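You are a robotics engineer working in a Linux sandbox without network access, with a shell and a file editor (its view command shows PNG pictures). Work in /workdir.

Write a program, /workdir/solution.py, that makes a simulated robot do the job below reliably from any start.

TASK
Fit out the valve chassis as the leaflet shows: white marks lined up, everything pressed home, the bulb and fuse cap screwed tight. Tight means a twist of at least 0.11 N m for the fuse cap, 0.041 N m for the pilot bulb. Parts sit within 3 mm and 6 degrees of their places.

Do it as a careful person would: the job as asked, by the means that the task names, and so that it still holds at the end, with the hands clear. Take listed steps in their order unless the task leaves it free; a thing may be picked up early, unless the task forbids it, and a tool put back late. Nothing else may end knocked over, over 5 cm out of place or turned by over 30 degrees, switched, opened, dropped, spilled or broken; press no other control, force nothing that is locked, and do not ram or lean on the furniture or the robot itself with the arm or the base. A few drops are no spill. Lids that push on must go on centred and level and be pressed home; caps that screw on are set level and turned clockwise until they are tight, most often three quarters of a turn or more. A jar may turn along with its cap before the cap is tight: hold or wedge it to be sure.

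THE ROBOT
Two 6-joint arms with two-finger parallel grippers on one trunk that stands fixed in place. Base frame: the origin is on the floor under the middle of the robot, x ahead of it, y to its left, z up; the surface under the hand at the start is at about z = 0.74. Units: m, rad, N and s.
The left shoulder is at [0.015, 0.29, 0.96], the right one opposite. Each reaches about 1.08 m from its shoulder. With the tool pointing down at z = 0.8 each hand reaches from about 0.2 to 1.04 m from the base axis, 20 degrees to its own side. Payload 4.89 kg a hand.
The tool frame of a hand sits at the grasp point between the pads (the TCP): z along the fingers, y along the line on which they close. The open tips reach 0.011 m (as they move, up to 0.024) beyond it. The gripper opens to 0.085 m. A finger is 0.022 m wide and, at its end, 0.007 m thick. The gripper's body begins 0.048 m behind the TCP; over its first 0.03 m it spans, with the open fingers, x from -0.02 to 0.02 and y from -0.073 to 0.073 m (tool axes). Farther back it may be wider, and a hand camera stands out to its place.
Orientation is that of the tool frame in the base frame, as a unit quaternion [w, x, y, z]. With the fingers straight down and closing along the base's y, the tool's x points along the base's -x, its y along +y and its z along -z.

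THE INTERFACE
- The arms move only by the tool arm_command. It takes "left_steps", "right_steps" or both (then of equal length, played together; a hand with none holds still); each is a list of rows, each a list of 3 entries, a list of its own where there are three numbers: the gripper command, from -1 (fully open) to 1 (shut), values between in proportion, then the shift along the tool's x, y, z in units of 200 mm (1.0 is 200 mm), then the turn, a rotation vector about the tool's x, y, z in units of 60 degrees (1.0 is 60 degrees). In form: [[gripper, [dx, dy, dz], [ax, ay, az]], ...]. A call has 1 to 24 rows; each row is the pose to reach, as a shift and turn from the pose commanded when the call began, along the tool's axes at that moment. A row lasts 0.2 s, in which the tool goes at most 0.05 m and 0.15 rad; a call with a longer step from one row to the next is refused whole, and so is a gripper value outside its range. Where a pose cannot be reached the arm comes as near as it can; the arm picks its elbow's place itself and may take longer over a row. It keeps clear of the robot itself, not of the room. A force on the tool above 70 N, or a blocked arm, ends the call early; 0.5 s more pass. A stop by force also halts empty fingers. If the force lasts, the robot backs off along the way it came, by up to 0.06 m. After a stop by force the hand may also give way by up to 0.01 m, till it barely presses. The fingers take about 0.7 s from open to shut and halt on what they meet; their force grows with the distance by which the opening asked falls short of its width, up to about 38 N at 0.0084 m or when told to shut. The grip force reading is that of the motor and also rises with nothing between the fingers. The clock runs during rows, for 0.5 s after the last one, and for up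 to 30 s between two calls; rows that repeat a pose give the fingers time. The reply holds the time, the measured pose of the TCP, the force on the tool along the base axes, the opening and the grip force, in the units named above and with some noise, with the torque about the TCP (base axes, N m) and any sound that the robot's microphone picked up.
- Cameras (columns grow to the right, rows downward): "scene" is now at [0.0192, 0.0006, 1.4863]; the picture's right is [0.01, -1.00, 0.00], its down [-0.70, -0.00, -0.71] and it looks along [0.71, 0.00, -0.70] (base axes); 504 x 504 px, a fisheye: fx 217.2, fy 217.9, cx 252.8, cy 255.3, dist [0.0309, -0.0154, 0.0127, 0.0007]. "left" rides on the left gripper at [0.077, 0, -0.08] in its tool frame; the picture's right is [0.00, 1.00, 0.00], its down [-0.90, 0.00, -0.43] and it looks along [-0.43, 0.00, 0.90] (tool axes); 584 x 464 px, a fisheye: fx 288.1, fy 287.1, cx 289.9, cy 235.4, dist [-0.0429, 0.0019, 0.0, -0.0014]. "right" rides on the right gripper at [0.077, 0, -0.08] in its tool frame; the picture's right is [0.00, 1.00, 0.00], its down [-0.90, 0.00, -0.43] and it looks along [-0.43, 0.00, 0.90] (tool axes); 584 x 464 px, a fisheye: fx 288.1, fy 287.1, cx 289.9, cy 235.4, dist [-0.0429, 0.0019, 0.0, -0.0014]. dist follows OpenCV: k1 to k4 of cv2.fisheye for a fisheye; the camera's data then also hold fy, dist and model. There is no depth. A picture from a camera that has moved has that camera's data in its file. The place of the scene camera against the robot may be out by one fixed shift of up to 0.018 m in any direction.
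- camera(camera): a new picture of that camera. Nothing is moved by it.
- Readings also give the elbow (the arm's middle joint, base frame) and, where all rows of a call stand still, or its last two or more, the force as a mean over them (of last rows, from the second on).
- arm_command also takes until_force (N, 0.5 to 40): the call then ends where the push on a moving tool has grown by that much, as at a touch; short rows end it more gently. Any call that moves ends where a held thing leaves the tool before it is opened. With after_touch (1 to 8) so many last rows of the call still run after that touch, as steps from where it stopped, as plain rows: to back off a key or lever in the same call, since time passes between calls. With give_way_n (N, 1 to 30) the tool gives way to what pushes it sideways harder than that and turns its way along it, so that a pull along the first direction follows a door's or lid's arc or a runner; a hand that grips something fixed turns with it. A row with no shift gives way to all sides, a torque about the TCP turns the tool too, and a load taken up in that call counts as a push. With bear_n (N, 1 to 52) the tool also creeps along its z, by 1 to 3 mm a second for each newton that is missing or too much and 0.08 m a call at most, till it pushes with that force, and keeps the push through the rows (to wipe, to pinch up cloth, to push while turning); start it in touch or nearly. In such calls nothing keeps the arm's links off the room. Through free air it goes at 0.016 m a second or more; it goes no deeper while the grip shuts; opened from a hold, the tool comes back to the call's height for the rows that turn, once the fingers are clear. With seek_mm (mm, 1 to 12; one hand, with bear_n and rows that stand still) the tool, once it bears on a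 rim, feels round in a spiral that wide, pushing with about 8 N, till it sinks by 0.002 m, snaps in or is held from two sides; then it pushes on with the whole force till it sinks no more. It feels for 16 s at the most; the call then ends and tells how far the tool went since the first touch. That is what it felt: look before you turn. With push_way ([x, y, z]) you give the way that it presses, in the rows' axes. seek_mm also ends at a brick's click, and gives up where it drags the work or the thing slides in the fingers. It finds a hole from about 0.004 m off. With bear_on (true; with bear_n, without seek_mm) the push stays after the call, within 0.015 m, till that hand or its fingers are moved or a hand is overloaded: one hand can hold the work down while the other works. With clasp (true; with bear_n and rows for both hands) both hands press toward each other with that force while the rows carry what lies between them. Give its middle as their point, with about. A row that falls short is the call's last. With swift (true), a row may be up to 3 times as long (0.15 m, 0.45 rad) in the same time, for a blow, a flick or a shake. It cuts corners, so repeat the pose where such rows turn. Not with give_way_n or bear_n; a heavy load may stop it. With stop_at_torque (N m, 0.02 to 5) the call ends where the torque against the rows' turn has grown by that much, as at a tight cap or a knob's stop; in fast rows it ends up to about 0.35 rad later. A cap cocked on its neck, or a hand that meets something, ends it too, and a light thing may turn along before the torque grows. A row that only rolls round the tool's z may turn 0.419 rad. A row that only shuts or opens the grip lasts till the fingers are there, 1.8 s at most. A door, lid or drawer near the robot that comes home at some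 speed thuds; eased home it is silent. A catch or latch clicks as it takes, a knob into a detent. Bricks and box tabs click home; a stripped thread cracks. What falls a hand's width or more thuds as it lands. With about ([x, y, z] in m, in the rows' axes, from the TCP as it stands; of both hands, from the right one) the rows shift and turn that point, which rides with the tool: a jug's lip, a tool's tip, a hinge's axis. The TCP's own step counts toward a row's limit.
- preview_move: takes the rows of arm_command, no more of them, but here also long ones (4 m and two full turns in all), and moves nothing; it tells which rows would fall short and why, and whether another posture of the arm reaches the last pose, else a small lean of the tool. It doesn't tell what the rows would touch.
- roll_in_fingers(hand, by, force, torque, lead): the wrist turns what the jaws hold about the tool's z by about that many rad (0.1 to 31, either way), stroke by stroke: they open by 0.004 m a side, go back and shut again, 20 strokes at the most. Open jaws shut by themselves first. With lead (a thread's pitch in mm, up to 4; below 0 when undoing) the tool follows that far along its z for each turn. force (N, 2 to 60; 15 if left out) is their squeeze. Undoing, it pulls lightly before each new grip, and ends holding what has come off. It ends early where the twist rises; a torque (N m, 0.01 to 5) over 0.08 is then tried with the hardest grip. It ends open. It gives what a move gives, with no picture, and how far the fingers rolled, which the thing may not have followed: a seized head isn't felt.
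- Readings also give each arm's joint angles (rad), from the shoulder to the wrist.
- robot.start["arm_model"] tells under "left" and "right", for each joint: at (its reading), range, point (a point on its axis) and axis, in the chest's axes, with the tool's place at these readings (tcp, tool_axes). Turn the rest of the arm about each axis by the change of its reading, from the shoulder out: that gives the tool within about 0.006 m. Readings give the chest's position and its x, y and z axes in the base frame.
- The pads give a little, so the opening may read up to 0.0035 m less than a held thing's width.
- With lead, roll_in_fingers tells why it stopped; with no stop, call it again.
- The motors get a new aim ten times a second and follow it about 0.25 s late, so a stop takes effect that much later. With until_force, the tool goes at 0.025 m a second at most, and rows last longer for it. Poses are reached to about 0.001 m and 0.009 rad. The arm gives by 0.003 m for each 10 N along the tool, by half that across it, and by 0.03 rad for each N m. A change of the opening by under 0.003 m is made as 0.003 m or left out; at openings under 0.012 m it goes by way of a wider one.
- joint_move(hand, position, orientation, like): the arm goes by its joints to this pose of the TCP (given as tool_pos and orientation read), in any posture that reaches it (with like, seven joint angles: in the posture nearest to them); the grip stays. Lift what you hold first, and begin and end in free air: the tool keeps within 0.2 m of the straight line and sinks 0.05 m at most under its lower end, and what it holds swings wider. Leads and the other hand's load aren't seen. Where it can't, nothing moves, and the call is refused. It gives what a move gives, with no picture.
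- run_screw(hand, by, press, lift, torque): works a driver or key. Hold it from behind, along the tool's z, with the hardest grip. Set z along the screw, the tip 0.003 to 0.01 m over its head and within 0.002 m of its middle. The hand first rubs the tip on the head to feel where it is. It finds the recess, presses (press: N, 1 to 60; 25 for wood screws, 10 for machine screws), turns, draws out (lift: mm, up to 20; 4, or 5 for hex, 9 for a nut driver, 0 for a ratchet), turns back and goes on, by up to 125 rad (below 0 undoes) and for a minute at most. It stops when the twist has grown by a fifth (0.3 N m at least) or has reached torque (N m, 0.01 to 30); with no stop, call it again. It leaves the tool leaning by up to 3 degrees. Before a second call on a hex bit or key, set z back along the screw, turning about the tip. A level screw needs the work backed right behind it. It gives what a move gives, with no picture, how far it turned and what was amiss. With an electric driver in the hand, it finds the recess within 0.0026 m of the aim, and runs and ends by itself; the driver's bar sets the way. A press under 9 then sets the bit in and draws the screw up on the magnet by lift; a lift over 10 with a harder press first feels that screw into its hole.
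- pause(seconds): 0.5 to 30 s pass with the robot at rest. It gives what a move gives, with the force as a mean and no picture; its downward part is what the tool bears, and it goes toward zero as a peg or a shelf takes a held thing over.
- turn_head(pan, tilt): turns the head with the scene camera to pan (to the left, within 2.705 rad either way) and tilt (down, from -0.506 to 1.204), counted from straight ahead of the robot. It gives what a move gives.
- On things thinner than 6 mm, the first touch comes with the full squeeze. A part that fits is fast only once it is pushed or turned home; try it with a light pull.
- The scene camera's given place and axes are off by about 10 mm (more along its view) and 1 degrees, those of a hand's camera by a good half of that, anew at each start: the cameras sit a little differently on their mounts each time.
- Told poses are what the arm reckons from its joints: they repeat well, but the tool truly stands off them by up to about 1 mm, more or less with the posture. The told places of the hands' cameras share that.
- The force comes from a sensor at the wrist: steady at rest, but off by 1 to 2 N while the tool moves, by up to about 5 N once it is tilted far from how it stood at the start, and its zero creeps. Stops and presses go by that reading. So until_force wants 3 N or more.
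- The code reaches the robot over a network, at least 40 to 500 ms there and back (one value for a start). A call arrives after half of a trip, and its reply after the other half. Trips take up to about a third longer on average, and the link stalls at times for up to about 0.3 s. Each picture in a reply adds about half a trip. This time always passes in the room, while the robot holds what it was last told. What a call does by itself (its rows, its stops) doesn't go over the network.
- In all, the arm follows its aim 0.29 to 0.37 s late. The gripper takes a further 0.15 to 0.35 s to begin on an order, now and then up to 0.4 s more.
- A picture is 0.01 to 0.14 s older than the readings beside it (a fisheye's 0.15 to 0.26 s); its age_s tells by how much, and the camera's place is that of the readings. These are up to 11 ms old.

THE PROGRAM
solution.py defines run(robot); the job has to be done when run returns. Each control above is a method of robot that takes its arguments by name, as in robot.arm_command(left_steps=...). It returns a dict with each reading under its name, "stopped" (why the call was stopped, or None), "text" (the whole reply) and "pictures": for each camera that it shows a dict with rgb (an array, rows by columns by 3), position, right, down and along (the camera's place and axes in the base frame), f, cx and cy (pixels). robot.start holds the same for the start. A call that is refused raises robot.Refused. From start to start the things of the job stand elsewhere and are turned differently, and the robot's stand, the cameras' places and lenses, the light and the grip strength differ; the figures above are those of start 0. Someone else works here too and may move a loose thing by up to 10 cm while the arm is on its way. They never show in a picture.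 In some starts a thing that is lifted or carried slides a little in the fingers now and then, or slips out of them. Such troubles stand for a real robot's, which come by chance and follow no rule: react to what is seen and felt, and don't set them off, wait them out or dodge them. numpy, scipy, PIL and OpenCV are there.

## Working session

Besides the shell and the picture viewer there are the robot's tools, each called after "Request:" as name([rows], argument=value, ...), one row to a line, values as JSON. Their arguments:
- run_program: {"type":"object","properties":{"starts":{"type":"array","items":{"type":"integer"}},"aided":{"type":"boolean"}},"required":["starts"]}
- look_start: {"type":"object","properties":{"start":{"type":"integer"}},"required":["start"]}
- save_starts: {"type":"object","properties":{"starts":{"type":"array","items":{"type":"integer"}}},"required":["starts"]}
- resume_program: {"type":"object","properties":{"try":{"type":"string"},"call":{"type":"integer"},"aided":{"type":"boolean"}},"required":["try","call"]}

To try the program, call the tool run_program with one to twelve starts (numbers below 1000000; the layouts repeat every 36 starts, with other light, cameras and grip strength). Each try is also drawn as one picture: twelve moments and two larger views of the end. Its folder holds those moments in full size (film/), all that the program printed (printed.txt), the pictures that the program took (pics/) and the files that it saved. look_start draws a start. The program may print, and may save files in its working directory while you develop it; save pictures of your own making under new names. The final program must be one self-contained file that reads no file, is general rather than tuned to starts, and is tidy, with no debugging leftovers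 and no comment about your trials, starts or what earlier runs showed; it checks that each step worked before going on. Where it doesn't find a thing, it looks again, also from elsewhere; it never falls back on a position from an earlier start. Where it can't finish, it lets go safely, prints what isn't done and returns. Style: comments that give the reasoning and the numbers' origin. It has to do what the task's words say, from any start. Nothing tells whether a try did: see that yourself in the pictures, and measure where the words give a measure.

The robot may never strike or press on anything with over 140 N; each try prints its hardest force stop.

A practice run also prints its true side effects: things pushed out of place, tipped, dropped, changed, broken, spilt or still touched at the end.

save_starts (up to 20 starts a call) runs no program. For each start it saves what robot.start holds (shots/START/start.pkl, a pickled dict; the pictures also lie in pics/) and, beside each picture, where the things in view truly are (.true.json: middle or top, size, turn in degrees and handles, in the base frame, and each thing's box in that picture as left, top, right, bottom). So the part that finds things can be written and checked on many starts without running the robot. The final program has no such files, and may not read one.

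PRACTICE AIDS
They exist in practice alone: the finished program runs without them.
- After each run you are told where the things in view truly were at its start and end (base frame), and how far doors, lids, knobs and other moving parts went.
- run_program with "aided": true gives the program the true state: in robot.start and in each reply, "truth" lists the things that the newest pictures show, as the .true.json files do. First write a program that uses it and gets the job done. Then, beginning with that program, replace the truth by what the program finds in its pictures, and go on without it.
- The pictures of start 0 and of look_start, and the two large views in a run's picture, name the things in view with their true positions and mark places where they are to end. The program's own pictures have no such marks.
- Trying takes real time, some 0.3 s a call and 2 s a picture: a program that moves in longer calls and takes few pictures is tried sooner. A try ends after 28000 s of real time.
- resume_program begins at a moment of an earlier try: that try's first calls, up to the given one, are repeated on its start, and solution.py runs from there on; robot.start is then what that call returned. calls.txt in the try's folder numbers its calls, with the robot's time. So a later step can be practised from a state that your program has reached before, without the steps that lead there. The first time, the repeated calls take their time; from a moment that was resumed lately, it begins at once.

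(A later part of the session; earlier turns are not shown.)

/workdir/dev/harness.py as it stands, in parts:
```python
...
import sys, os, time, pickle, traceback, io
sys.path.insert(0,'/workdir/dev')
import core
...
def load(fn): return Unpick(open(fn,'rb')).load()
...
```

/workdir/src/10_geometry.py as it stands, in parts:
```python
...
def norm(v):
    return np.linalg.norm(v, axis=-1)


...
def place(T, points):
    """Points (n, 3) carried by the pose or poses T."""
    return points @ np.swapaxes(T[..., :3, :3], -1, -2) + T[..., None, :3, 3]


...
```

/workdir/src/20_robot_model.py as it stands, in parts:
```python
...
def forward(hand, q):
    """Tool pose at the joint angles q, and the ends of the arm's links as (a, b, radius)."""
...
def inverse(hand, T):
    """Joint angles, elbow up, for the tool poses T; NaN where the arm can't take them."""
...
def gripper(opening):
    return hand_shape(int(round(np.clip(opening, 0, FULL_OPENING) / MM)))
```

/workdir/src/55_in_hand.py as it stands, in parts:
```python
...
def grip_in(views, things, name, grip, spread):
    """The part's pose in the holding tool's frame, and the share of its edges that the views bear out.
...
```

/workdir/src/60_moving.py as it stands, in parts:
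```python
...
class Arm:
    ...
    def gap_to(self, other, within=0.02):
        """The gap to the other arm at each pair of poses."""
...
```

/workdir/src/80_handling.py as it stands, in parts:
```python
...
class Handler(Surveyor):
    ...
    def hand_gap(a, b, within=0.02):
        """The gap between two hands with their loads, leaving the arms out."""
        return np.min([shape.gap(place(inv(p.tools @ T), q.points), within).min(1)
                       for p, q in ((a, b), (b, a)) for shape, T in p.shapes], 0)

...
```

View /workdir/tmp/a.png

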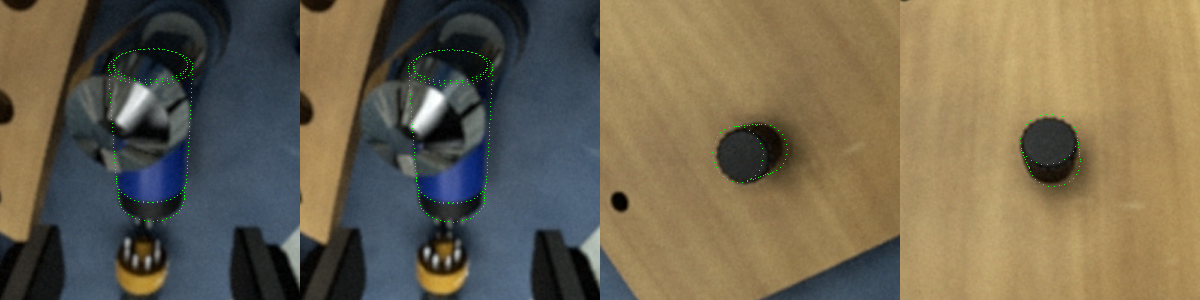

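```bash
cd /workdir && sed -n '60,131p' src/45_colours.py; sed -n '/^def find_parts/,$p' src/50_finding.py; sed -n '/^def rested/,/^class Find/p' src/50_finding.py
```

```text
        own.append(-0.5 * np.log(np.linalg.det(cov)) - 4 * np.log1p(np.sum(d @ np.linalg.inv(cov) * d, 1) / 5))
    own = np.array(own, np.float32)
    return own, np.log(0.85 * np.exp(own) + 0.15 * np.exp(own).mean(0))


@lru_cache(maxsize=4)
def ray_grid(size, focal, centre, dist):
    """The ray of each block of 2 x 2 pixels, in the camera's frame."""
    v, u = grid(np.arange(0.5, size[0], 2), np.arange(0.5, size[1], 2))
    d = (np.stack([u, v], 1) - centre) / focal
    angles = np.linspace(0, 1.4, 200)
    angle = np.interp(norm(d), angles * np.polyval([*dist[::-1], 1], angles ** 2), angles)
    return np.c_[unit(d) * np.sin(angle)[:, None], np.cos(angle)].astype(np.float32)


class Sight:
    """A view set against the things known so far: for each pixel, what should lie there and how far off."""

    def __init__(self, view, things, with_room=False):
        self.view, self.eye, self.things = view, view.camera[:3, 3], []
        self.height, self.width = view.rgb.shape[:2]
        self.rays = ray_grid(view.rgb.shape[:2], tuple(view.focal), tuple(view.centre),
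                             tuple(view.dist)) @ view.camera[:3, :3].T.astype(np.float32)
        v, u = grid(np.arange(0, self.height, 2), np.arange(0, self.width, 2))
        self.depth = np.where(view.inside(np.stack([u, v], 1)), 9.0, 0.0).astype(np.float32)
        self.material = np.full(len(self.depth), COLOUR["room"], np.uint8)
        for thing in view.body:
            self.add(thing, 2.5 * MM)
        for thing in things:
            self.add(thing, (-5 if thing.name == "bench" else 0.5) * MM)
        if not with_room:
            self.depth[self.material == COLOUR["room"]] = 0
        # Exposure and colour cast differ from picture to picture; the blue bench tells both.
        rgb = view.rgb[::2, ::2].reshape(-1, 3).astype(float)
        open_bench = (self.material == COLOUR["bench"]) & (self.depth > 0) & (self.depth < 0.7)
        blue = rgb[open_bench & (rgb[:, 2] > 1.25 * rgb[:, 0] + 5) & (rgb[:, 2] < 2.4 * rgb[:, 0])]
        gain = BENCH_COLOUR / np.median(blue, 0) if len(blue) > 300 else np.ones(3)
        low, high = log_colour([0, 300])
        smooth = cv2.GaussianBlur(view.rgb.astype(np.float32), (0, 0), 0.6)
        steps = np.rint((log_colour(smooth * gain) - low) / (high - low) * (LEVELS - 1)).clip(0, LEVELS - 1)
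        self.code = (steps @ [LEVELS ** 2, LEVELS, 1]).astype(np.int32).ravel()

    def add(self, thing, grow=0.0):
        self.things.append(thing)
        for solid, near, depth in thing.hits(self.eye, self.rays, grow):
            front = depth < self.depth[near]
            self.depth[near[front]], self.material[near[front]] = depth[front], COLOUR[solid.colour]

    def evidence(self, p, colours):
        """For points in the camera's frame: whether they show, and the log odds of those materials there."""
        uv = self.view.pixels(p) + 0.5
        u = uv[..., 0].astype(np.int32).clip(0, self.width - 1)
        v = uv[..., 1].astype(np.int32).clip(0, self.height - 1)
        block, code = (v >> 1) * (self.width // 2) + (u >> 1), self.code[v * self.width + u]
        own, background = colour_tables()
        shows = np.sqrt(np.einsum("...i,...i", p, p)) < self.depth[block] + 3 * MM
        return shows, (own[colours, code] - background[self.material[block], code]).clip(-2.5, 2.0)

    def weigh(self, shape, T, samples):
        """The solid angle that each sample of the shape's skin fills at the poses T, and its evidence."""
        points, normals, colours = (a[:samples] for a in shape.skin[:3])
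        seen_from = (inv(self.view.camera) @ T).astype(np.float32)
        p = place(seen_from, points)
        facing = -np.einsum("...i,...i", p, normals @ np.swapaxes(seen_from[..., :3, :3], -1, -2))
        shows, odds = self.evidence(p, colours)
        area = shape.skin[3] / len(points)
        return np.maximum(facing, 0) * shows * area / np.einsum("...i,...i", p, p) ** 1.5, np.maximum(odds, DOUBT[colours])

    def faces(self, point):
        return bool(self.view.inside(self.view.pixels(place(inv(self.view.camera), point[None])))[0])


def find_parts(sights, ground, name, count, near=None):
    """Up to count parts of this kind. Each is entered in the sights, so that nothing is found twice."""
    size = CLUES[name].radius * MM
    every, found, best = 1 if size < 8 * MM else 2, [], {}
    while len(found) < count:
        find = fuse_in_well(sights, ground) if name == "fuse" else None
        if find is None:
            chart, points = ground.chart(sights, CLUES[name].colours, size, every, near)
            for spot in peaks(chart, points, size / (every * ground.CELL), 2 * (count - len(found)) + 4):
                if tuple(spot) not in best and nearest(sights, spot):
                    best[tuple(spot)] = best_at(nearest(sights, spot), ground, name, spot)
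            find = best_of(name, best.values())
        if find is None:
            break
        found.append(Thing(name, SHAPES[name], find.T))
        for sight in sights:
            sight.add(found[-1], 1.5 * MM)
        # A part just found changes what is left to explain around it.
        best = {spot: find for spot, find in best.items() if found[-1].gap(np.array(spot), 1.0) > length_of(name)}
    return found


def moved(T, x):
    """A standing thing's pose, shifted by x[:3] and turned about its own upright by x[3]."""
    return pose(x[..., :3]) @ T @ spin(Z, x[..., 3])


def fitted_upright(views, thing, things, spread=(0.003, 0.003, 1e-5, 0.03), slide=3):
    """A standing thing's pose by its edges, and the share of them that the views bear out."""
    fit = fit_edges(views, thing.shape, lambda x, view: (view.camera, moved(thing.T, x)), spread, slide,
                    others=[t for t in things if t is not thing and t.name != "bench"])
    return moved(thing.T, fit.x), fit.support.mean()


def calibrate(views, chassis):
    """The true mount of one hand's camera, and the chassis as that arm reckons it, from rolled views.

    A camera may sit 15 mm off its told place, which is some 20 pixels here: so the first slide is long."""
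    mount, T = inv(views[0].tool) @ views[0].camera, chassis.T
    for slide, reaches in ((28, (8, 6)), (8, (5, 3)), (2, (3, 2, 1.5))):
        fit = fit_edges(views, chassis.shape, lambda x, view: (view.tool @ mount @ nudge(x[4:]), moved(T, x)),
                        [0.006, 0.006, 0.0001, 0.03] + [0.006] * 3 + [0.01] * 3, slide, reaches)
        mount, T = mount @ nudge(fit.x[4:]), moved(T, fit.x)
    return mount, T, fit.support
def rested(name, ground, T):
    return pose(np.multiply.outer(-headroom(name, ground, T), Z)) @ T


def lies_plainly(name, ground, T):
    """Whether the part stands on an end, or lies flat on the ground, rather than leaning on something."""
    return abs(T[2, 2]) > 0.99 or abs(T[2, 2]) < 0.12 and abs(headroom(name, ground, T)) < 3 * MM


def fitness(sights, ground, name, T, samples, plainly):
    """The merit of each pose, less what speaks against a part's coming to rest so."""
    shape = SHAPES[name]
    worth = merit(sights, shape, T, samples)
    if plainly:
        # Things come to lie with their weight low: each 0.4 mm of height costs a hundredth of the merit.
        doubt = (T[:, 2, 3] + 0.45 * length_of(name) * T[:, 2, 2]) / 0.04 * (np.abs(T[:, 2, 2]) < 0.99).all()
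    else:
        points = place(T, shape.skin[0][:100])
        doubt = 4 * np.mean(points[..., 2] < ground.under(points) - MM, 1)
    return worth - np.abs(worth).max() * doubt


def adjusted(sights, ground, name, T, scale, samples, plainly):
    """The pose near T whose colours fit the sights best; if plainly, one that lies low on the ground."""
    tilted, reach = abs(T[2, 2]) < 0.99, (CLUES[name].radius / 4 + 1) * MM
    spread = scale * np.array([reach, reach, reach * (not plainly), 0.2, 0.15, 0.15 * (name == "coil")])
    spread[3:5] *= [tilted or name == "coil", tilted or not plainly]

    def poses(x):
        # What stands keeps its height: it may stand in a hole.
        return rested(name, ground, swung(name, T, x)) if plainly and tilted else swung(name, T, x)

    return poses(climb(lambda x: fitness(sights, ground, name, poses(x), samples, plainly), np.zeros(6), spread,
                       5 if plainly else 7, 36))


class Find(NamedTuple):
```

```bash
cd /workdir && export OMP_NUM_THREADS=1 OPENBLAS_NUM_THREADS=1 && cat > tmp/t.py <<'E'
import sys,glob; sys.path.insert(0,'/workdir/dev')
from harness import *
for run,n in (('023_start3',67),('023_start13',669),('023_start3',1120),('023_start3',1122)):
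    c=load('runs/%s/rec/%04d_state.pkl'%(run,n))
    print(run,n,[ (h.name,inverse(h.name,h.tool).round(2), c.reply[h.name+'_elbow']) for h in c.hands])
    a,b=(h.at(h.tool[None]) for h in c.hands)
    d=(norm(a.balls[:,:,None]-b.balls[:,None])-a.radii[:,None]-b.radii)[0]; lk=np.repeat(np.arange(6),BALLS); i,j=np.unravel_index(d.argmin(),d.shape)
    print('  balls %.3f links %d %d  all %.3f hands %.3f'%(d.min(),lk[i],lk[j],a.gap_to(b,0.1)[0],c.hand_gap(a,b,0.1)[0]))
# swing angles at all recorded states
Q=[]
for f in glob.glob('runs/023*/rec/*grip_in.pkl')[::2]:
    (views,*_),k,s=load(f); v=views[0]
    Q.append(inverse(v.hand,v.tool)); Q.append(inverse(OTHER[v.hand],v.holder))
Q=np.array(Q); print(len(Q)); print(Q[np.argsort(-Q[:,0])[:8]].round(2))
E
python3 tmp/t.py
```

```text
023_start3 67 [('left', array([0.82, 0.91, 1.48, 3.33, 2.05, 1.93]), [0.285, 0.1699, 1.2201]), ('right', array([0.18, 1.09, 0.54, 0.86, 1.71, 0.48]), [0.43, -0.346, 1.1561])]
  balls 0.029 links 5 1  all 0.029 hands 0.034
023_start13 669 [('left', array([ 0.87,  1.06,  0.96,  2.73,  1.67, -2.12]), [0.294, 0.133, 1.1679]), ('right', array([-0.23,  0.97,  0.91,  0.89,  1.41,  2.73]), [0.4029, -0.4919, 1.2])]
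  balls 0.037 links 5 1  all 0.031 hands 0.031
023_start3 1120 [('left', array([ 0.95,  1.14,  0.76,  1.89,  2.56, -2.11]), [0.2789, 0.101, 1.1369]), ('right', array([ 0.14,  1.02,  0.69,  0.79,  1.88, -2.38]), [0.4161, -0.362, 1.1849])]
  balls 0.033 links 4 0  all 0.030 hands 0.030
023_start3 1122 [('left', array([ 0.95,  1.14,  0.76,  1.89,  2.56, -2.11]), [0.2789, 0.101, 1.1369]), ('right', array([ 0.17,  1.02,  0.69,  0.79,  1.86, -2.39]), [0.415, -0.3522, 1.1831])]
  balls 0.035 links 4 0  all 0.028 hands 0.028
240
[[ 1.04  0.9   1.43  3.05  2.3  -1.85]
 [ 0.97  0.99  1.4   3.13  2.47 -1.79]
 [ 0.96  1.17  1.01  3.09  2.01 -2.51]
 [ 0.92  1.19  1.09  3.45  2.46  2.44]
 [ 0.92  1.09  1.12  2.96  2.34 -1.49]
 [ 0.92  1.12  1.29  3.6   2.13 -1.79]
 [ 0.91  1.27  0.91  3.33  1.93 -2.33]
 [ 0.91  0.91  1.49  3.38  1.82 -1.75]]
```

```bash
cd /workdir && export OMP_NUM_THREADS=1 OPENBLAS_NUM_THREADS=1 && cat > tmp/t.py <<'E'
import sys,glob; sys.path.insert(0,'/workdir/dev')
from harness import *
lk=np.repeat(np.arange(6),BALLS)
def own(name,T):
    a=Arm(name,T[None],0.085); d=gripper(0.085).gap(place(inv(T),a.balls[0]),0.2)-a.radii
    return [round(d[lk==k].min(),3) for k in range(4)]
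c=load('runs/023_start3/rec/1122_state.pkl'); print([own(h.name,h.tool) for h in c.hands])
R=[]
for f in glob.glob('runs/023*/rec/*grip_in.pkl')+glob.glob('runs/023*/rec/*hole_c*.pkl'):
    (views,*_),k,s=load(f)
    for v in (views if isinstance(views,list) else [views]):
        a,b=Arm(v.hand,v.tool[None],0.085),Arm(OTHER[v.hand],v.holder[None],0.03)
        d=(norm(a.balls[:,:,None]-b.balls[:,None])-a.radii[:,None]-b.radii)[0]
        R.append([min(own(v.hand,v.tool)),min(own(OTHER[v.hand],v.holder)),d[lk<2].min(),d[:,lk<2].min(),d[lk>=2][:,lk>=2].min()])
R=np.array(R); print(len(R)); 
for k in range(5): print(np.unique(R[:,k].round(3))[:12])
for yaw in (2.3,2.5,2.6,2.75):
    print(yaw,[min(own('left',forward('left',np.array([0.95,1.14,0.76,1.89,yaw,r]))[0])) for r in np.arange(-2.8,2.9,0.7)])
E
python3 tmp/t.py
```

```text
[[np.float64(0.14), np.float64(0.135), np.float64(0.019), np.float64(0.017)], [np.float64(0.14), np.float64(0.135), np.float64(0.083), np.float64(0.054)]]
1010
[-0.013  0.002  0.015  0.019  0.03   0.034  0.035  0.044  0.047  0.049  0.053  0.054]
[-0.024 -0.014 -0.006 -0.005 -0.002  0.004  0.006  0.011  0.014  0.015  0.018  0.02 ]
[0.021 0.029 0.03  0.038 0.042 0.06  0.061 0.064 0.065 0.066 0.069 0.07 ]
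[0.032 0.033 0.034 0.04  0.041 0.044 0.045 0.046 0.048 0.051 0.052 0.053]
[0.076 0.078 0.079 0.093 0.101 0.115 0.117 0.119 0.12  0.166 0.167 0.17 ]
2.3 [np.float64(0.034), np.float64(0.034), np.float64(0.032), np.float64(0.014), np.float64(0.034), np.float64(0.034), np.float64(0.034), np.float64(0.034), np.float64(0.034)]
2.5 [np.float64(0.026), np.float64(0.023), np.float64(0.022), np.float64(-0.01), np.float64(0.024), np.float64(0.024), np.float64(0.026), np.float64(0.026), np.float64(0.026)]
2.6 [np.float64(0.022), np.float64(0.013), np.float64(0.022), np.float64(-0.021), np.float64(0.011), np.float64(0.013), np.float64(0.018), np.float64(0.021), np.float64(0.02)]
2.75 [np.float64(0.017), np.float64(0.0), np.float64(0.016), np.float64(-0.035), np.float64(-0.009), np.float64(0.001), np.float64(0.001), np.float64(0.014), np.float64(0.011)]
```

```bash
cd /workdir && export OMP_NUM_THREADS=1 OPENBLAS_NUM_THREADS=1 && cat > tmp/t.py <<'E'
import sys,glob; sys.path.insert(0,'/workdir/dev')
from harness import *
lk=np.repeat(np.arange(6),BALLS)
def own(name,T):
    a=Arm(name,T,0.085); d=gripper(0.085).gap(place(inv(T),a.balls),0.2)-a.radii
    return d[:,lk<4].min(1)
rolls=np.arange(-2.9,2.91,0.1)
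print('yaw   ',*['%5.2f'%y for y in (0.25,0.6,1,1.4,1.8,2.1,2.2,2.3,2.4,2.5,2.6,2.75)])
for pitch in (-0.3,0,0.5,1,1.5,2,2.5,3,3.5,3.8,4.1,4.3,4.6):
    print('%5.1f '%pitch,*['%5.0f'%(1000*own('left',forward('left',np.array([[0.5,0.8,1.2,pitch,yaw,r] for r in rolls]))[0]).min()) for yaw in (0.25,0.6,1,1.4,1.8,2.1,2.2,2.3,2.4,2.5,2.6,2.75)])
Q=[]
for f in glob.glob('runs/023*/rec/*grip_in.pkl')+glob.glob('runs/023*/rec/*hole_c*.pkl'):
    (views,*_),k,s=load(f)
    for v in (views if isinstance(views,list) else [views]):
        for n,T in ((v.hand,v.tool),(OTHER[v.hand],v.holder)):
            Q.append([*inverse(n,T),own(n,T[None])[0]])
Q=np.array(Q); print(Q[np.argsort(Q[:,6])[:8]].round(3)); print(np.percentile(Q[:,3:5],[0,1,5,50,95,99,100],axis=0).T)
E
python3 tmp/t.py
```

```text
yaw     0.25  0.60  1.00  1.40  1.80  2.10  2.20  2.30  2.40  2.50  2.60  2.75
 -0.3     54    54    54    16   -25   -53   -54   -54   -53   -52   -56   -59
  0.0     54    54    54    38    -7   -27   -32   -36   -39   -46   -48   -49
  0.5     54    54    54    54    38    13     3    -5   -12   -18   -22   -36
  1.0     54    54    54    54    54    40    27    14     1   -11   -22   -36
  1.5     54    54    54    54    54    40    27    14     1   -11   -22   -36
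  2.0     54    54    54    54    54    40    27    14     1   -11   -22   -36
  2.5     54    54    54    54    54    40    27    14     1   -11   -22   -36
  3.0     54    54    54    54    54    40    27    14     1   -11   -22   -36
  3.5     54    54    54    54    54    40    27    14     1   -11   -22   -36
  3.8     54    54    54    54    54    40    27    14     1   -11   -22   -36
  4.1     54    54    54    54    54    40    27    14     1   -11   -22   -36
  4.3     54    54    54    54    54    40    27    14     1   -11   -22   -36
  4.6     54    54    54    54    54    33    20     7    -5   -17   -28   -40
[[ 1.095  1.141  1.013  2.675  2.616 -0.467 -0.024]
 [ 0.828  1.2    1.099  3.344  2.527 -0.893 -0.014]
 [ 1.01   1.209  0.667  1.974  2.516 -0.857 -0.013]
 [ 0.969  0.99   1.402  3.128  2.467 -0.743 -0.006]
 [ 0.925  1.192  1.086  3.44   2.456 -0.7   -0.005]
 [ 0.938  1.17   1.188  3.497  2.477 -1.107 -0.002]
 [ 1.025  0.916  1.439  2.69   2.507 -1.176  0.002]
 [ 1.025  0.916  1.439  2.69   2.507 -1.176  0.002]]
[[0.443 0.594 0.772 2.196 3.827 4.091 4.417]
 [0.393 0.448 0.617 1.116 2.107 2.474 2.62 ]]
```

```bash
cd /workdir && awk '/## FIT bulb/{f=1} /## FIT fuse/{f=0} f' runs/023_start11/log.txt | grep -v -E "refresh|camera" | sed -E 's/ [FM]\[[^]]*\]//g; s/ cpu.*//' | cut -c1-170 | head -64
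```

```text
## FIT bulb (-68, -66) t 1410.1 N 700
# plan_pick bulb[651.4, -173.2, 746.0] -> None
# plan_pick bulb[651.4, -173.2, 746.0] -> (2.34 left <[-22.3, 2.9, -5.0] z[0.991, -0.131, -0.0]> 0.013)
# plan_pick bulb[651.4, -173.2, 746.0] -> (2.34 left <[-22.3, 2.9, -5.0] z[0.991, -0.131, -0.0]> 0.013)
701 t1418.5 20   l p[648.6, -193.3, 860.4] w0.0 g35 r p[481.1, -500.6, 1039.8] w85.2 g0
702 t1420.4 5   l p[647.5, -206.9, 830.3] w0.0 g35 r p[480.0, -499.8, 1020.9] w85.2 g0
# plan_pick bulb[651.5, -173.1, 746.0] -> (2.29 left <[-22.3, 2.9, -5.0] z[0.991, -0.131, -0.0]> 0.018)
704 t1424.8 11   l p[673.8, -176.3, 837.6] w18.0 g0 r p[480.1, -499.6, 1020.9] w85.2 g0
# located bulb[650.8, -173.8, 746.4] -> <[663.7, -167.0, 747.1] z[-0.897, -0.437, -0.06]>
706 t1426.6 1   l p[668.8, -173.0, 810.2] w18.0 g0
707 t1429.1 5 {'until_force': 6}  l p[668.4, -167.5, 770.1] w18.0 g0
708 t1430.8 1   l p[668.3, -167.6, 770.1] w8.3 g44
709 t1432.3 3   l p[668.1, -167.4, 782.7] w8.3 g44
710 t1433.9 3   l p[668.8, -167.5, 841.1] w8.3 g44
# pick_up bulb[651.6, -172.9, 746.3] -> left
711 t1440.3 24   l p[647.1, 543.0, 839.6] w8.3 g44 r p[480.0, -500.2, 1020.3] w85.2 g0
712 t1446.0 24 {'until_force': 4}  l p[647.6, 542.9, 769.2] w8.3 g44
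713 t1447.3 1 {'until_force': 4}  l p[647.6, 542.9, 769.2] w8.3 g44 STOP stopped in row 1 (left hand): the force on the tool changed by as much as was asked; the commande
714 t1448.5 1   l p[647.6, 542.8, 769.2] w18.0 g0
715 t1451.2 9   l p[647.6, 542.8, 769.3] w18.0 g0
716 t1452.9 4   l p[647.5, 542.7, 839.8] w18.0 g0
# lay_down left -> None
bulb: a bulb had to be shifted first
717 t1454.8 5   l p[675.4, 482.0, 913.1] w18.0 g0 r p[480.1, -499.7, 1020.4] w85.2 g0
719 t1457.8 8   l p[677.0, 393.7, 849.7] w18.0 g0 r p[479.8, -499.9, 1020.6] w85.2 g0
# found bulb[650.8, 521.6, 745.5]
# look_over  -> None
# plan_pick bulb[650.8, 521.6, 745.5] -> (2.77 left <[-22.5, 0.0, -5.0] z[1.0, -0.0, -0.0]> 0.026)
# plan_pick bulb[650.8, 521.6, 745.5] -> (2.77 left <[-22.5, 0.0, -5.0] z[1.0, -0.0, -0.0]> 0.026)
721 t1463.1 8   l p[701.5, 483.2, 811.3] w18.0 g0 r p[479.8, -499.8, 1020.7] w85.2 g0
# plan_pick bulb[650.6, 521.9, 746.1] -> (2.37 left <[-22.5, 0.0, -5.0] z[1.0, -0.0, -0.0]> 0.026)
723 t1466.1 7   l p[639.4, 540.6, 837.8] w26.0 g0 r p[479.7, -499.9, 1020.6] w85.2 g0
# located bulb[651.2, 520.8, 746.2] -> <[643.7, 533.3, 748.6] z[0.514, -0.851, -0.105]>
725 t1468.5 2   l p[644.4, 532.1, 811.8] w26.0 g0
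726 t1471.0 5 {'until_force': 6}  l p[642.7, 535.2, 772.1] w26.0 g0
727 t1472.7 1   l p[643.1, 535.8, 774.3] w0.0 g34
728 t1474.6 1   l p[642.9, 535.9, 773.8] w26.0 g0
# pick_up TROUBLE the jaws shut to 0 mm on the bulb of 8 mm
bulb: the jaws shut to 0 mm on the bulb of 8 mm
729 t1476.3 4   l p[639.4, 540.7, 837.6] w26.0 g0
730 t1478.4 6   l p[641.0, 473.0, 912.6] w26.0 g0 r p[479.8, -499.9, 1020.5] w85.2 g0
732 t1481.3 8   l p[620.6, 393.3, 852.5] w26.0 g0 r p[480.0, -500.0, 1020.6] w85.2 g0
# look_over  -> None
# plan_pick bulb[654.4, 523.4, 746.0] -> (2.26 left <[-22.5, 0.0, -5.0] z[1.0, -0.0, -0.0]> 0.026)
# plan_pick bulb[654.4, 523.4, 746.0] -> (2.26 left <[-22.5, 0.0, -5.0] z[1.0, -0.0, -0.0]> 0.026)
734 t1485.9 7   l p[651.2, 457.7, 808.6] w26.0 g0 r p[480.2, -499.8, 1020.6] w85.2 g0
# plan_pick bulb[655.1, 523.5, 746.0] -> (2.22 left <[-22.5, 0.0, -5.0] z[1.0, -0.0, -0.0]> 0.026)
736 t1489.0 8   l p[642.8, 539.2, 838.8] w26.0 g0 r p[480.2, -499.8, 1020.6] w85.2 g0
# located bulb[655.6, 522.9, 746.0] -> <[647.0, 534.0, 748.2] z[0.614, -0.781, -0.117]>
738 t1491.2 1   l p[649.0, 531.7, 811.1] w26.0 g0
739 t1493.7 4 {'until_force': 6}  l p[645.5, 535.2, 771.6] w26.0 g0
740 t1495.4 1   l p[645.4, 535.3, 771.3] w8.0 g44
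741 t1496.7 2   l p[645.6, 535.2, 783.2] w8.0 g44
742 t1498.2 3   l p[645.4, 535.5, 841.4] w8.0 g44
# pick_up bulb[655.3, 523.4, 746.7] -> left
743 t1504.5 24   l p[538.4, 319.6, 865.2] w8.0 g43 r p[560.3, 250.4, 854.8] w85.2 g0
745 t1506.8 5   l p[538.3, 319.8, 865.2] w8.0 g44
747 t1509.8 8   l p[538.4, 320.0, 865.2] w8.0 g44
749 t1512.2 5   l p[538.4, 319.9, 865.2] w8.0 g44
# grip_in bulb -> (<[-4.9, 0.0, 25.2] z[-0.992, 0.0, -0.129]> 0.628)
751 t1514.4 18   l p[538.6, 317.7, 864.4] w0.0 g35 r p[560.6, 249.6, 856.0] w52.0 g2 STOP stopped in row 1 (left hand): the held thing left the tool; the commanded pose i
752 t1516.7 0 {'seconds': 1.5}  l p[538.6, 317.8, 864.4] w0.0 g35 r p[560.6, 249.5, 855.9] w24.0 g0
# hand_over TROUBLE the bulb left the left hand
# make_ready TROUBLE the bulb left the left hand
```

```bash
cd /workdir && python3 dev/vlog.py 023_start18 023_start9 023_start14 | cut -c1-200 | grep -v -E "^(output|small val|rect|capa|small kno|tuning)[^!]*c[.0-9]+ (4[0-9.]+ )+\[snap\]" ; sed -n '/^def swung/,/^def rested/p' src/50_finding.py; sed -n '/^def headroom/,/^def swung/p' src/50_finding.py | head -12
```

```text
023_start18 
capacitor N106 !the capacitor has moved! !the capacitor has moved! !the capacitor has moved! !the capacitor has moved! !the capacitor has moved! !the capacitor has moved! !the capacitor has moved! !th
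coil N480 L g.53 nomark >R g.49 >L g.50 nomark >R g.55 c.81 46.9 46.9 46.9 [snap] x-0.2 
coil N568 L g.55 >R g.75 c.80 47.4 47.4 47.4 [snap] x-1.1 
can N623 R g.66 h1.7 >L g.82 c.79 55.3 55.1 55.0 54.9 55.0 55.1 54.9 55.2 55.1 55.1 55.0 55.0 55.0 !the can didn't find its wa! g.78 c.83 41.4 41.4 [snap] x-0.3 
can N718 R g.67 h1.4 >L g.84 c.81 40.6 40.6 [snap] x-0.5 
can N775 R g.66 h1.5 >L g.75 c.83 40.8 40.8 [snap] x-1.2 
bulb N833 R g.78 >L g.50 c.72 56.3 51.5 rrrrrrTTx-0.8 
fuse N906 L g.83 >R g.78 >L g.72 c.81 39.7 39.7 x-0.4 
hood N967 R g.54 h1.2 >L g.56 >R g.43 c.68 46.0 46.0 [snap] x-0.9 
fuse cap N1036 R g.73 h0.4 c.79 61.1 56.6 rrrrrrrTTx-0.5 
small kno N1141 R g.74 h1.2 c.88 53.9 !the small knob stopped -2.! g.80 c.71 53.8 !the small knob stopped -2.! g.76 c.63 45.2 45.2 [snap] x-1.0 
023_start9 
output va N220 R !a coil had to be shifted f! L g.60 >R g.71 c.80 46.1 46.1 46.1 [snap] x-1.1 
coil N464 L g.49 >R g.69 c.84 53.4 53.4 46.7 46.7 46.7 [snap] x-0.8 
coil N521 R g.52 nomark >L g.59 c.90 47.2 47.2 47.2 [snap] x-1.0 
can N593 R g.63 h1.6 >L g.80 c.81 40.0 40.0 [snap] x-0.7 
can N647 R g.65 h0.3 >L g.87 c.85 40.3 40.3 [snap] x-0.9 
can N717 L g.60 h1.4 >R g.64 c.77 40.9 40.9 [snap] x-1.1 
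bulb N770 R g.70 >L g.52 c.69 56.3 50.9 rrrrrrTTx-0.8 
fuse N842 R g.58 c.58 60.4 60.3 61.2 61.1 59.9 60.0 59.5 61.5 61.1 61.1 59.5 59.1 40.3 40.3 x-1.1 
hood N899 L g.68 h0.1 >R g.52 c.76 54.7 45.5 45.5 [snap] x-0.6 
fuse cap N953 R g.50 h0.4 c.67 60.7 56.3 rrrrrrTTx-1.1 
tuning kn N1094 R g.69 h1.7 c.67 53.3 !the tuning knob stopped -2! g.86 c.70 55.5 54.6 54.8 54.7 55.5 55.3 55.4 53.9 !the tuning knob stopped -2! g.76 c.92 44.6 44.6 [snap] x-0.8 
023_start14 
output va N205 L g.58 >R g.73 c.61 55.1 55.1 46.8 46.8 46.8 [snap] x-0.6 
coil N430 L g.49 nomark >R g.64 c.79 51.1 51.1 46.8 46.8 [snap] x-0.4 
coil N500 L g.51 nomark >R g.48 c.83 46.9 46.9 46.9 [snap] x-0.6 
can N555 L g.62 h0.3 >R g.86 c.76 41.6 41.6 [snap] x-0.8 
can N615 R g.66 h1.8 >L g.83 c.86 40.9 40.9 [snap] x-0.1 
can N684 R g.69 h1.5 >L g.62 c.81 42.1 42.1 [snap] x-0.3 
bulb N754 R !a bulb had to be shifted f! R g.70 >L g.55 c.78 57.1 51.9 rrrrrrTTx-0.5 
fuse N847 L g.77 c.83 40.4 40.4 x-0.3 
hood N882 R g.49 h1.8 >L g.63 >R g.51 c.68 46.1 46.1 [snap] x-0.4 
fuse cap N950 R g.64 h0.6 c.70 61.2 56.6 rrrrrrrTTx-0.5 
small kno N1056 R g.68 h0.0 >L g.56 >R g.67 c.89 53.5 !the small knob stopped -2.! g.74 c.70 53.9 !the small knob stopped -2.! g.76 c.89 45.7 45.7 [snap] x-0.4 
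def swung(name, T, x):
    """The part at T, shifted by x[:3] and turned about its clue by a heading, a pitch and a roll."""
    pivot = pose(Z * CLUES[name].along * MM)
    T = T @ pivot
    across = unit(np.cross(Z, T[..., :3, 2] + 1e-9 * X))
    R = turn(x[..., 3:4] * Z) @ turn(x[..., 4:5] * across) @ T[..., :3, :3] @ turn(x[..., 5:6] * Z)
    return pose(T[..., :3, 3] + x[..., :3], R) @ inv(pivot)


def headroom(name, ground, T):
    """How far the part could be let down before it meets the ground."""
    points = place(T, SHAPES[name].hull)
    return (points[..., 2] - ground.under(points)).min(-1)


def rested(name, ground, T):
def headroom(name, ground, T):
    """How far the part could be let down before it meets the ground."""
    points = place(T, SHAPES[name].hull)
    return (points[..., 2] - ground.under(points)).min(-1)


def rested(name, ground, T):
    return pose(np.multiply.outer(-headroom(name, ground, T), Z)) @ T


def lies_plainly(name, ground, T):
    """Whether the part stands on an end, or lies flat on the ground, rather than leaning on something."""
```

```bash
cd /workdir && awk '/## FIT fuse cap/{f=1} /## FIT small knob/{f=0} f' runs/023_start14/log.txt | sed -n '/# enter/,$p' | grep -v -E "^# roll" | sed -E 's/ cpu.*//; s/ l p.* r p/ r p/' | cut -c1-290 | head -34
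```

```text
# enter right -> None
980 t1865.3 4 {'stop_at_torque': 0.15}  r p[883.5, 17.5, 829.3] F[0.4, -0.1, 1.3] M[-0.05, 0.15, 0.03] w19.6 g51
981 t1866.7 1   r p[883.5, 17.5, 829.3] F[1.0, 0.1, 1.6] M[-0.05, 0.17, 0.01] w28.4 g0
982 t1867.8 2   r p[883.8, 17.5, 857.7] F[0.5, -0.4, 1.5] M[0.04, 0.1, 0.01] w28.4 g0
# put_in right -> None
983 t1873.4 23   r p[480.6, -500.8, 1018.7] F[1.1, 0.6, 0.6] M[-0.07, 0.15, 0.01] w28.4 g0
984 t1876.1 10 {'until_force': 6}  l p[885.0, 20.3, 826.9] F[-0.1, -0.6, 0.4] M[0.1, -0.03, 0.04] w29.2 g0
985 t1877.5 3   l p[885.3, 19.5, 827.1] F[-0.2, -0.3, 0.3] M[0.05, -0.04, 0.03] w29.2 g0
986 t1886.1 0 {'hand': 'left', 'by': np.float64(1.7000000000000015), 'force': 25, 'torque': 0.209, 'lead': 1.5}  l p[885.7, 19.5, 827.1] F[-0.4, -0.5, 0.4] M[0.09, -0.07, 0.03] w29.6 g0 ['fingers rolled: 1.693', 'strokes: 2']
987 t1888.2 7   l p[885.7, 19.6, 827.5] F[-0.2, -1.0, -0.1] M[0.14, -0.07, 0.04] w29.6 g0
988 t1889.6 3   l p[884.8, 19.7, 826.5] F[-0.2, -0.6, 0.2] M[0.08, -0.06, 0.04] w29.6 g0
989 t1897.8 0 {'hand': 'left', 'by': np.float64(1.7000000000000015), 'force': 25, 'torque': 0.209, 'lead': 1.5}  l p[886.4, 19.5, 826.9] F[-0.5, -0.4, 0.3] M[0.05, -0.08, 0.03] w28.8 g0 ['fingers rolled: 1.693', 'strokes: 2']
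990 t1900.0 7   l p[886.2, 19.3, 826.7] F[-0.1, -0.7, -0.4] M[0.11, -0.03, 0.02] w28.8 g0
991 t1901.3 3   l p[885.0, 20.2, 826.5] F[-0.4, -0.6, 0.2] M[0.08, -0.07, 0.03] w28.8 g0
992 t1909.6 0 {'hand': 'left', 'by': np.float64(1.7000000000000015), 'force': 25, 'torque': 0.209, 'lead': 1.5}  l p[886.1, 20.7, 826.9] F[-0.3, -0.2, -0.6] M[0.03, -0.06, 0.03] w28.8 g0 ['fingers rolled: 1.693', 'strokes: 2']
993 t1911.7 7   l p[886.1, 20.6, 826.9] F[-0.4, -0.2, -0.3] M[0.05, -0.09, 0.02] w28.8 g0
994 t1913.1 3   l p[884.7, 19.6, 826.6] F[0.4, -0.2, -0.1] M[0.03, 0.04, 0.03] w28.8 g0
995 t1921.6 0 {'hand': 'left', 'by': np.float64(1.7000000000000015), 'force': 25, 'torque': 0.209, 'lead': 1.5}  l p[885.7, 20.1, 827.1] F[0.2, -0.1, -0.2] M[0.04, -0.01, 0.04] w29.2 g0 ['fingers rolled: 1.693', 'strokes: 2']
996 t1923.8 7   l p[885.9, 20.2, 826.8] F[0.0, -0.2, -0.3] M[0.03, -0.05, 0.03] w29.2 g0
997 t1925.1 3   l p[885.1, 19.0, 827.1] F[0.1, -0.4, 0.0] M[0.06, -0.02, 0.04] w29.2 g0
998 t1933.9 0 {'hand': 'left', 'by': np.float64(1.7000000000000015), 'force': 25, 'torque': 0.209, 'lead': 1.5}  l p[885.3, 18.8, 826.7] F[-0.1, 0.2, 0.1] M[-0.03, -0.04, 0.02] w29.2 g0 ['fingers rolled: 1.693', 'strokes: 2']
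999 t1936.1 7   l p[885.7, 18.8, 826.9] F[-0.4, -0.3, -0.1] M[0.05, -0.08, 0.03] w29.2 g0
1000 t1937.4 3   l p[884.5, 20.0, 827.0] F[-0.2, -0.5, -0.2] M[0.08, -0.05, 0.04] w29.2 g0
1001 t1946.0 0 {'hand': 'left', 'by': np.float64(1.7000000000000015), 'force': 25, 'torque': 0.209, 'lead': 1.5}  l p[885.8, 19.8, 826.6] F[-0.3, -0.8, 0.2] M[0.11, -0.07, 0.04] w29.6 g0 ['fingers rolled: 1.693', 'strokes: 2']
1002 t1948.2 7   l p[886.0, 19.9, 826.7] F[0.1, -0.3, -0.5] M[0.05, -0.01, 0.03] w29.6 g0
1003 t1949.6 3   l p[884.7, 19.9, 826.8] F[-0.2, -0.3, -0.1] M[0.05, -0.05, 0.03] w29.6 g0
1004 t1958.2 0 {'hand': 'left', 'by': np.float64(1.7000000000000015), 'force': 25, 'torque': 0.209, 'lead': 1.5}  l p[885.8, 19.4, 826.9] F[-0.4, -0.3, 0.2] M[0.06, -0.08, 0.04] w29.2 g0 ['fingers rolled: 1.693', 'strokes: 2']
1005 t1960.3 7   l p[885.9, 19.4, 827.2] F[-0.1, -0.3, 0.0] M[0.04, -0.04, 0.04] w29.2 g0
1006 t1961.7 3   l p[884.6, 20.3, 827.2] F[-0.6, -0.4, -0.2] M[0.05, -0.11, 0.03] w29.2 g0
1007 t1975.7 0 {'hand': 'left', 'by': np.float64(1.7000000000000015), 'force': 25, 'torque': 0.209, 'lead': 1.5}  l p[885.2, 20.3, 826.3] F[0.1, -0.4, -0.2] M[0.05, -0.01, 0.03] w28.8 g0 STOP the twist at the wrist rose to the torque asked for ['fingers rolled: 0.401', 'strokes: 2', 'stopp
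1008 t1977.2 4   l p[885.2, 20.5, 826.5] F[-0.2, -0.3, -0.4] M[0.04, -0.04, 0.03] w28.8 g0
1009 t1978.6 3   l p[885.1, 19.6, 827.0] F[-0.1, -0.2, -0.7] M[0.03, -0.04, 0.03] w28.8 g0
1010 t1991.7 0 {'hand': 'left', 'by': np.float64(1.7000000000000015), 'force': 25, 'torque': 0.209, 'lead': 1.5}  l p[885.0, 20.1, 827.2] F[0.1, -0.8, 0.1] M[0.11, -0.01, 0.03] w28.8 g0 STOP the twist at the wrist rose to the torque asked for ['fingers rolled: 0.0', 'strokes: 2', 'stopped:
1011 t1992.9 2   l p[883.5, 21.1, 858.3] F[-0.1, -0.7, -0.3] M[0.1, -0.06, 0.03] w28.8 g0
```

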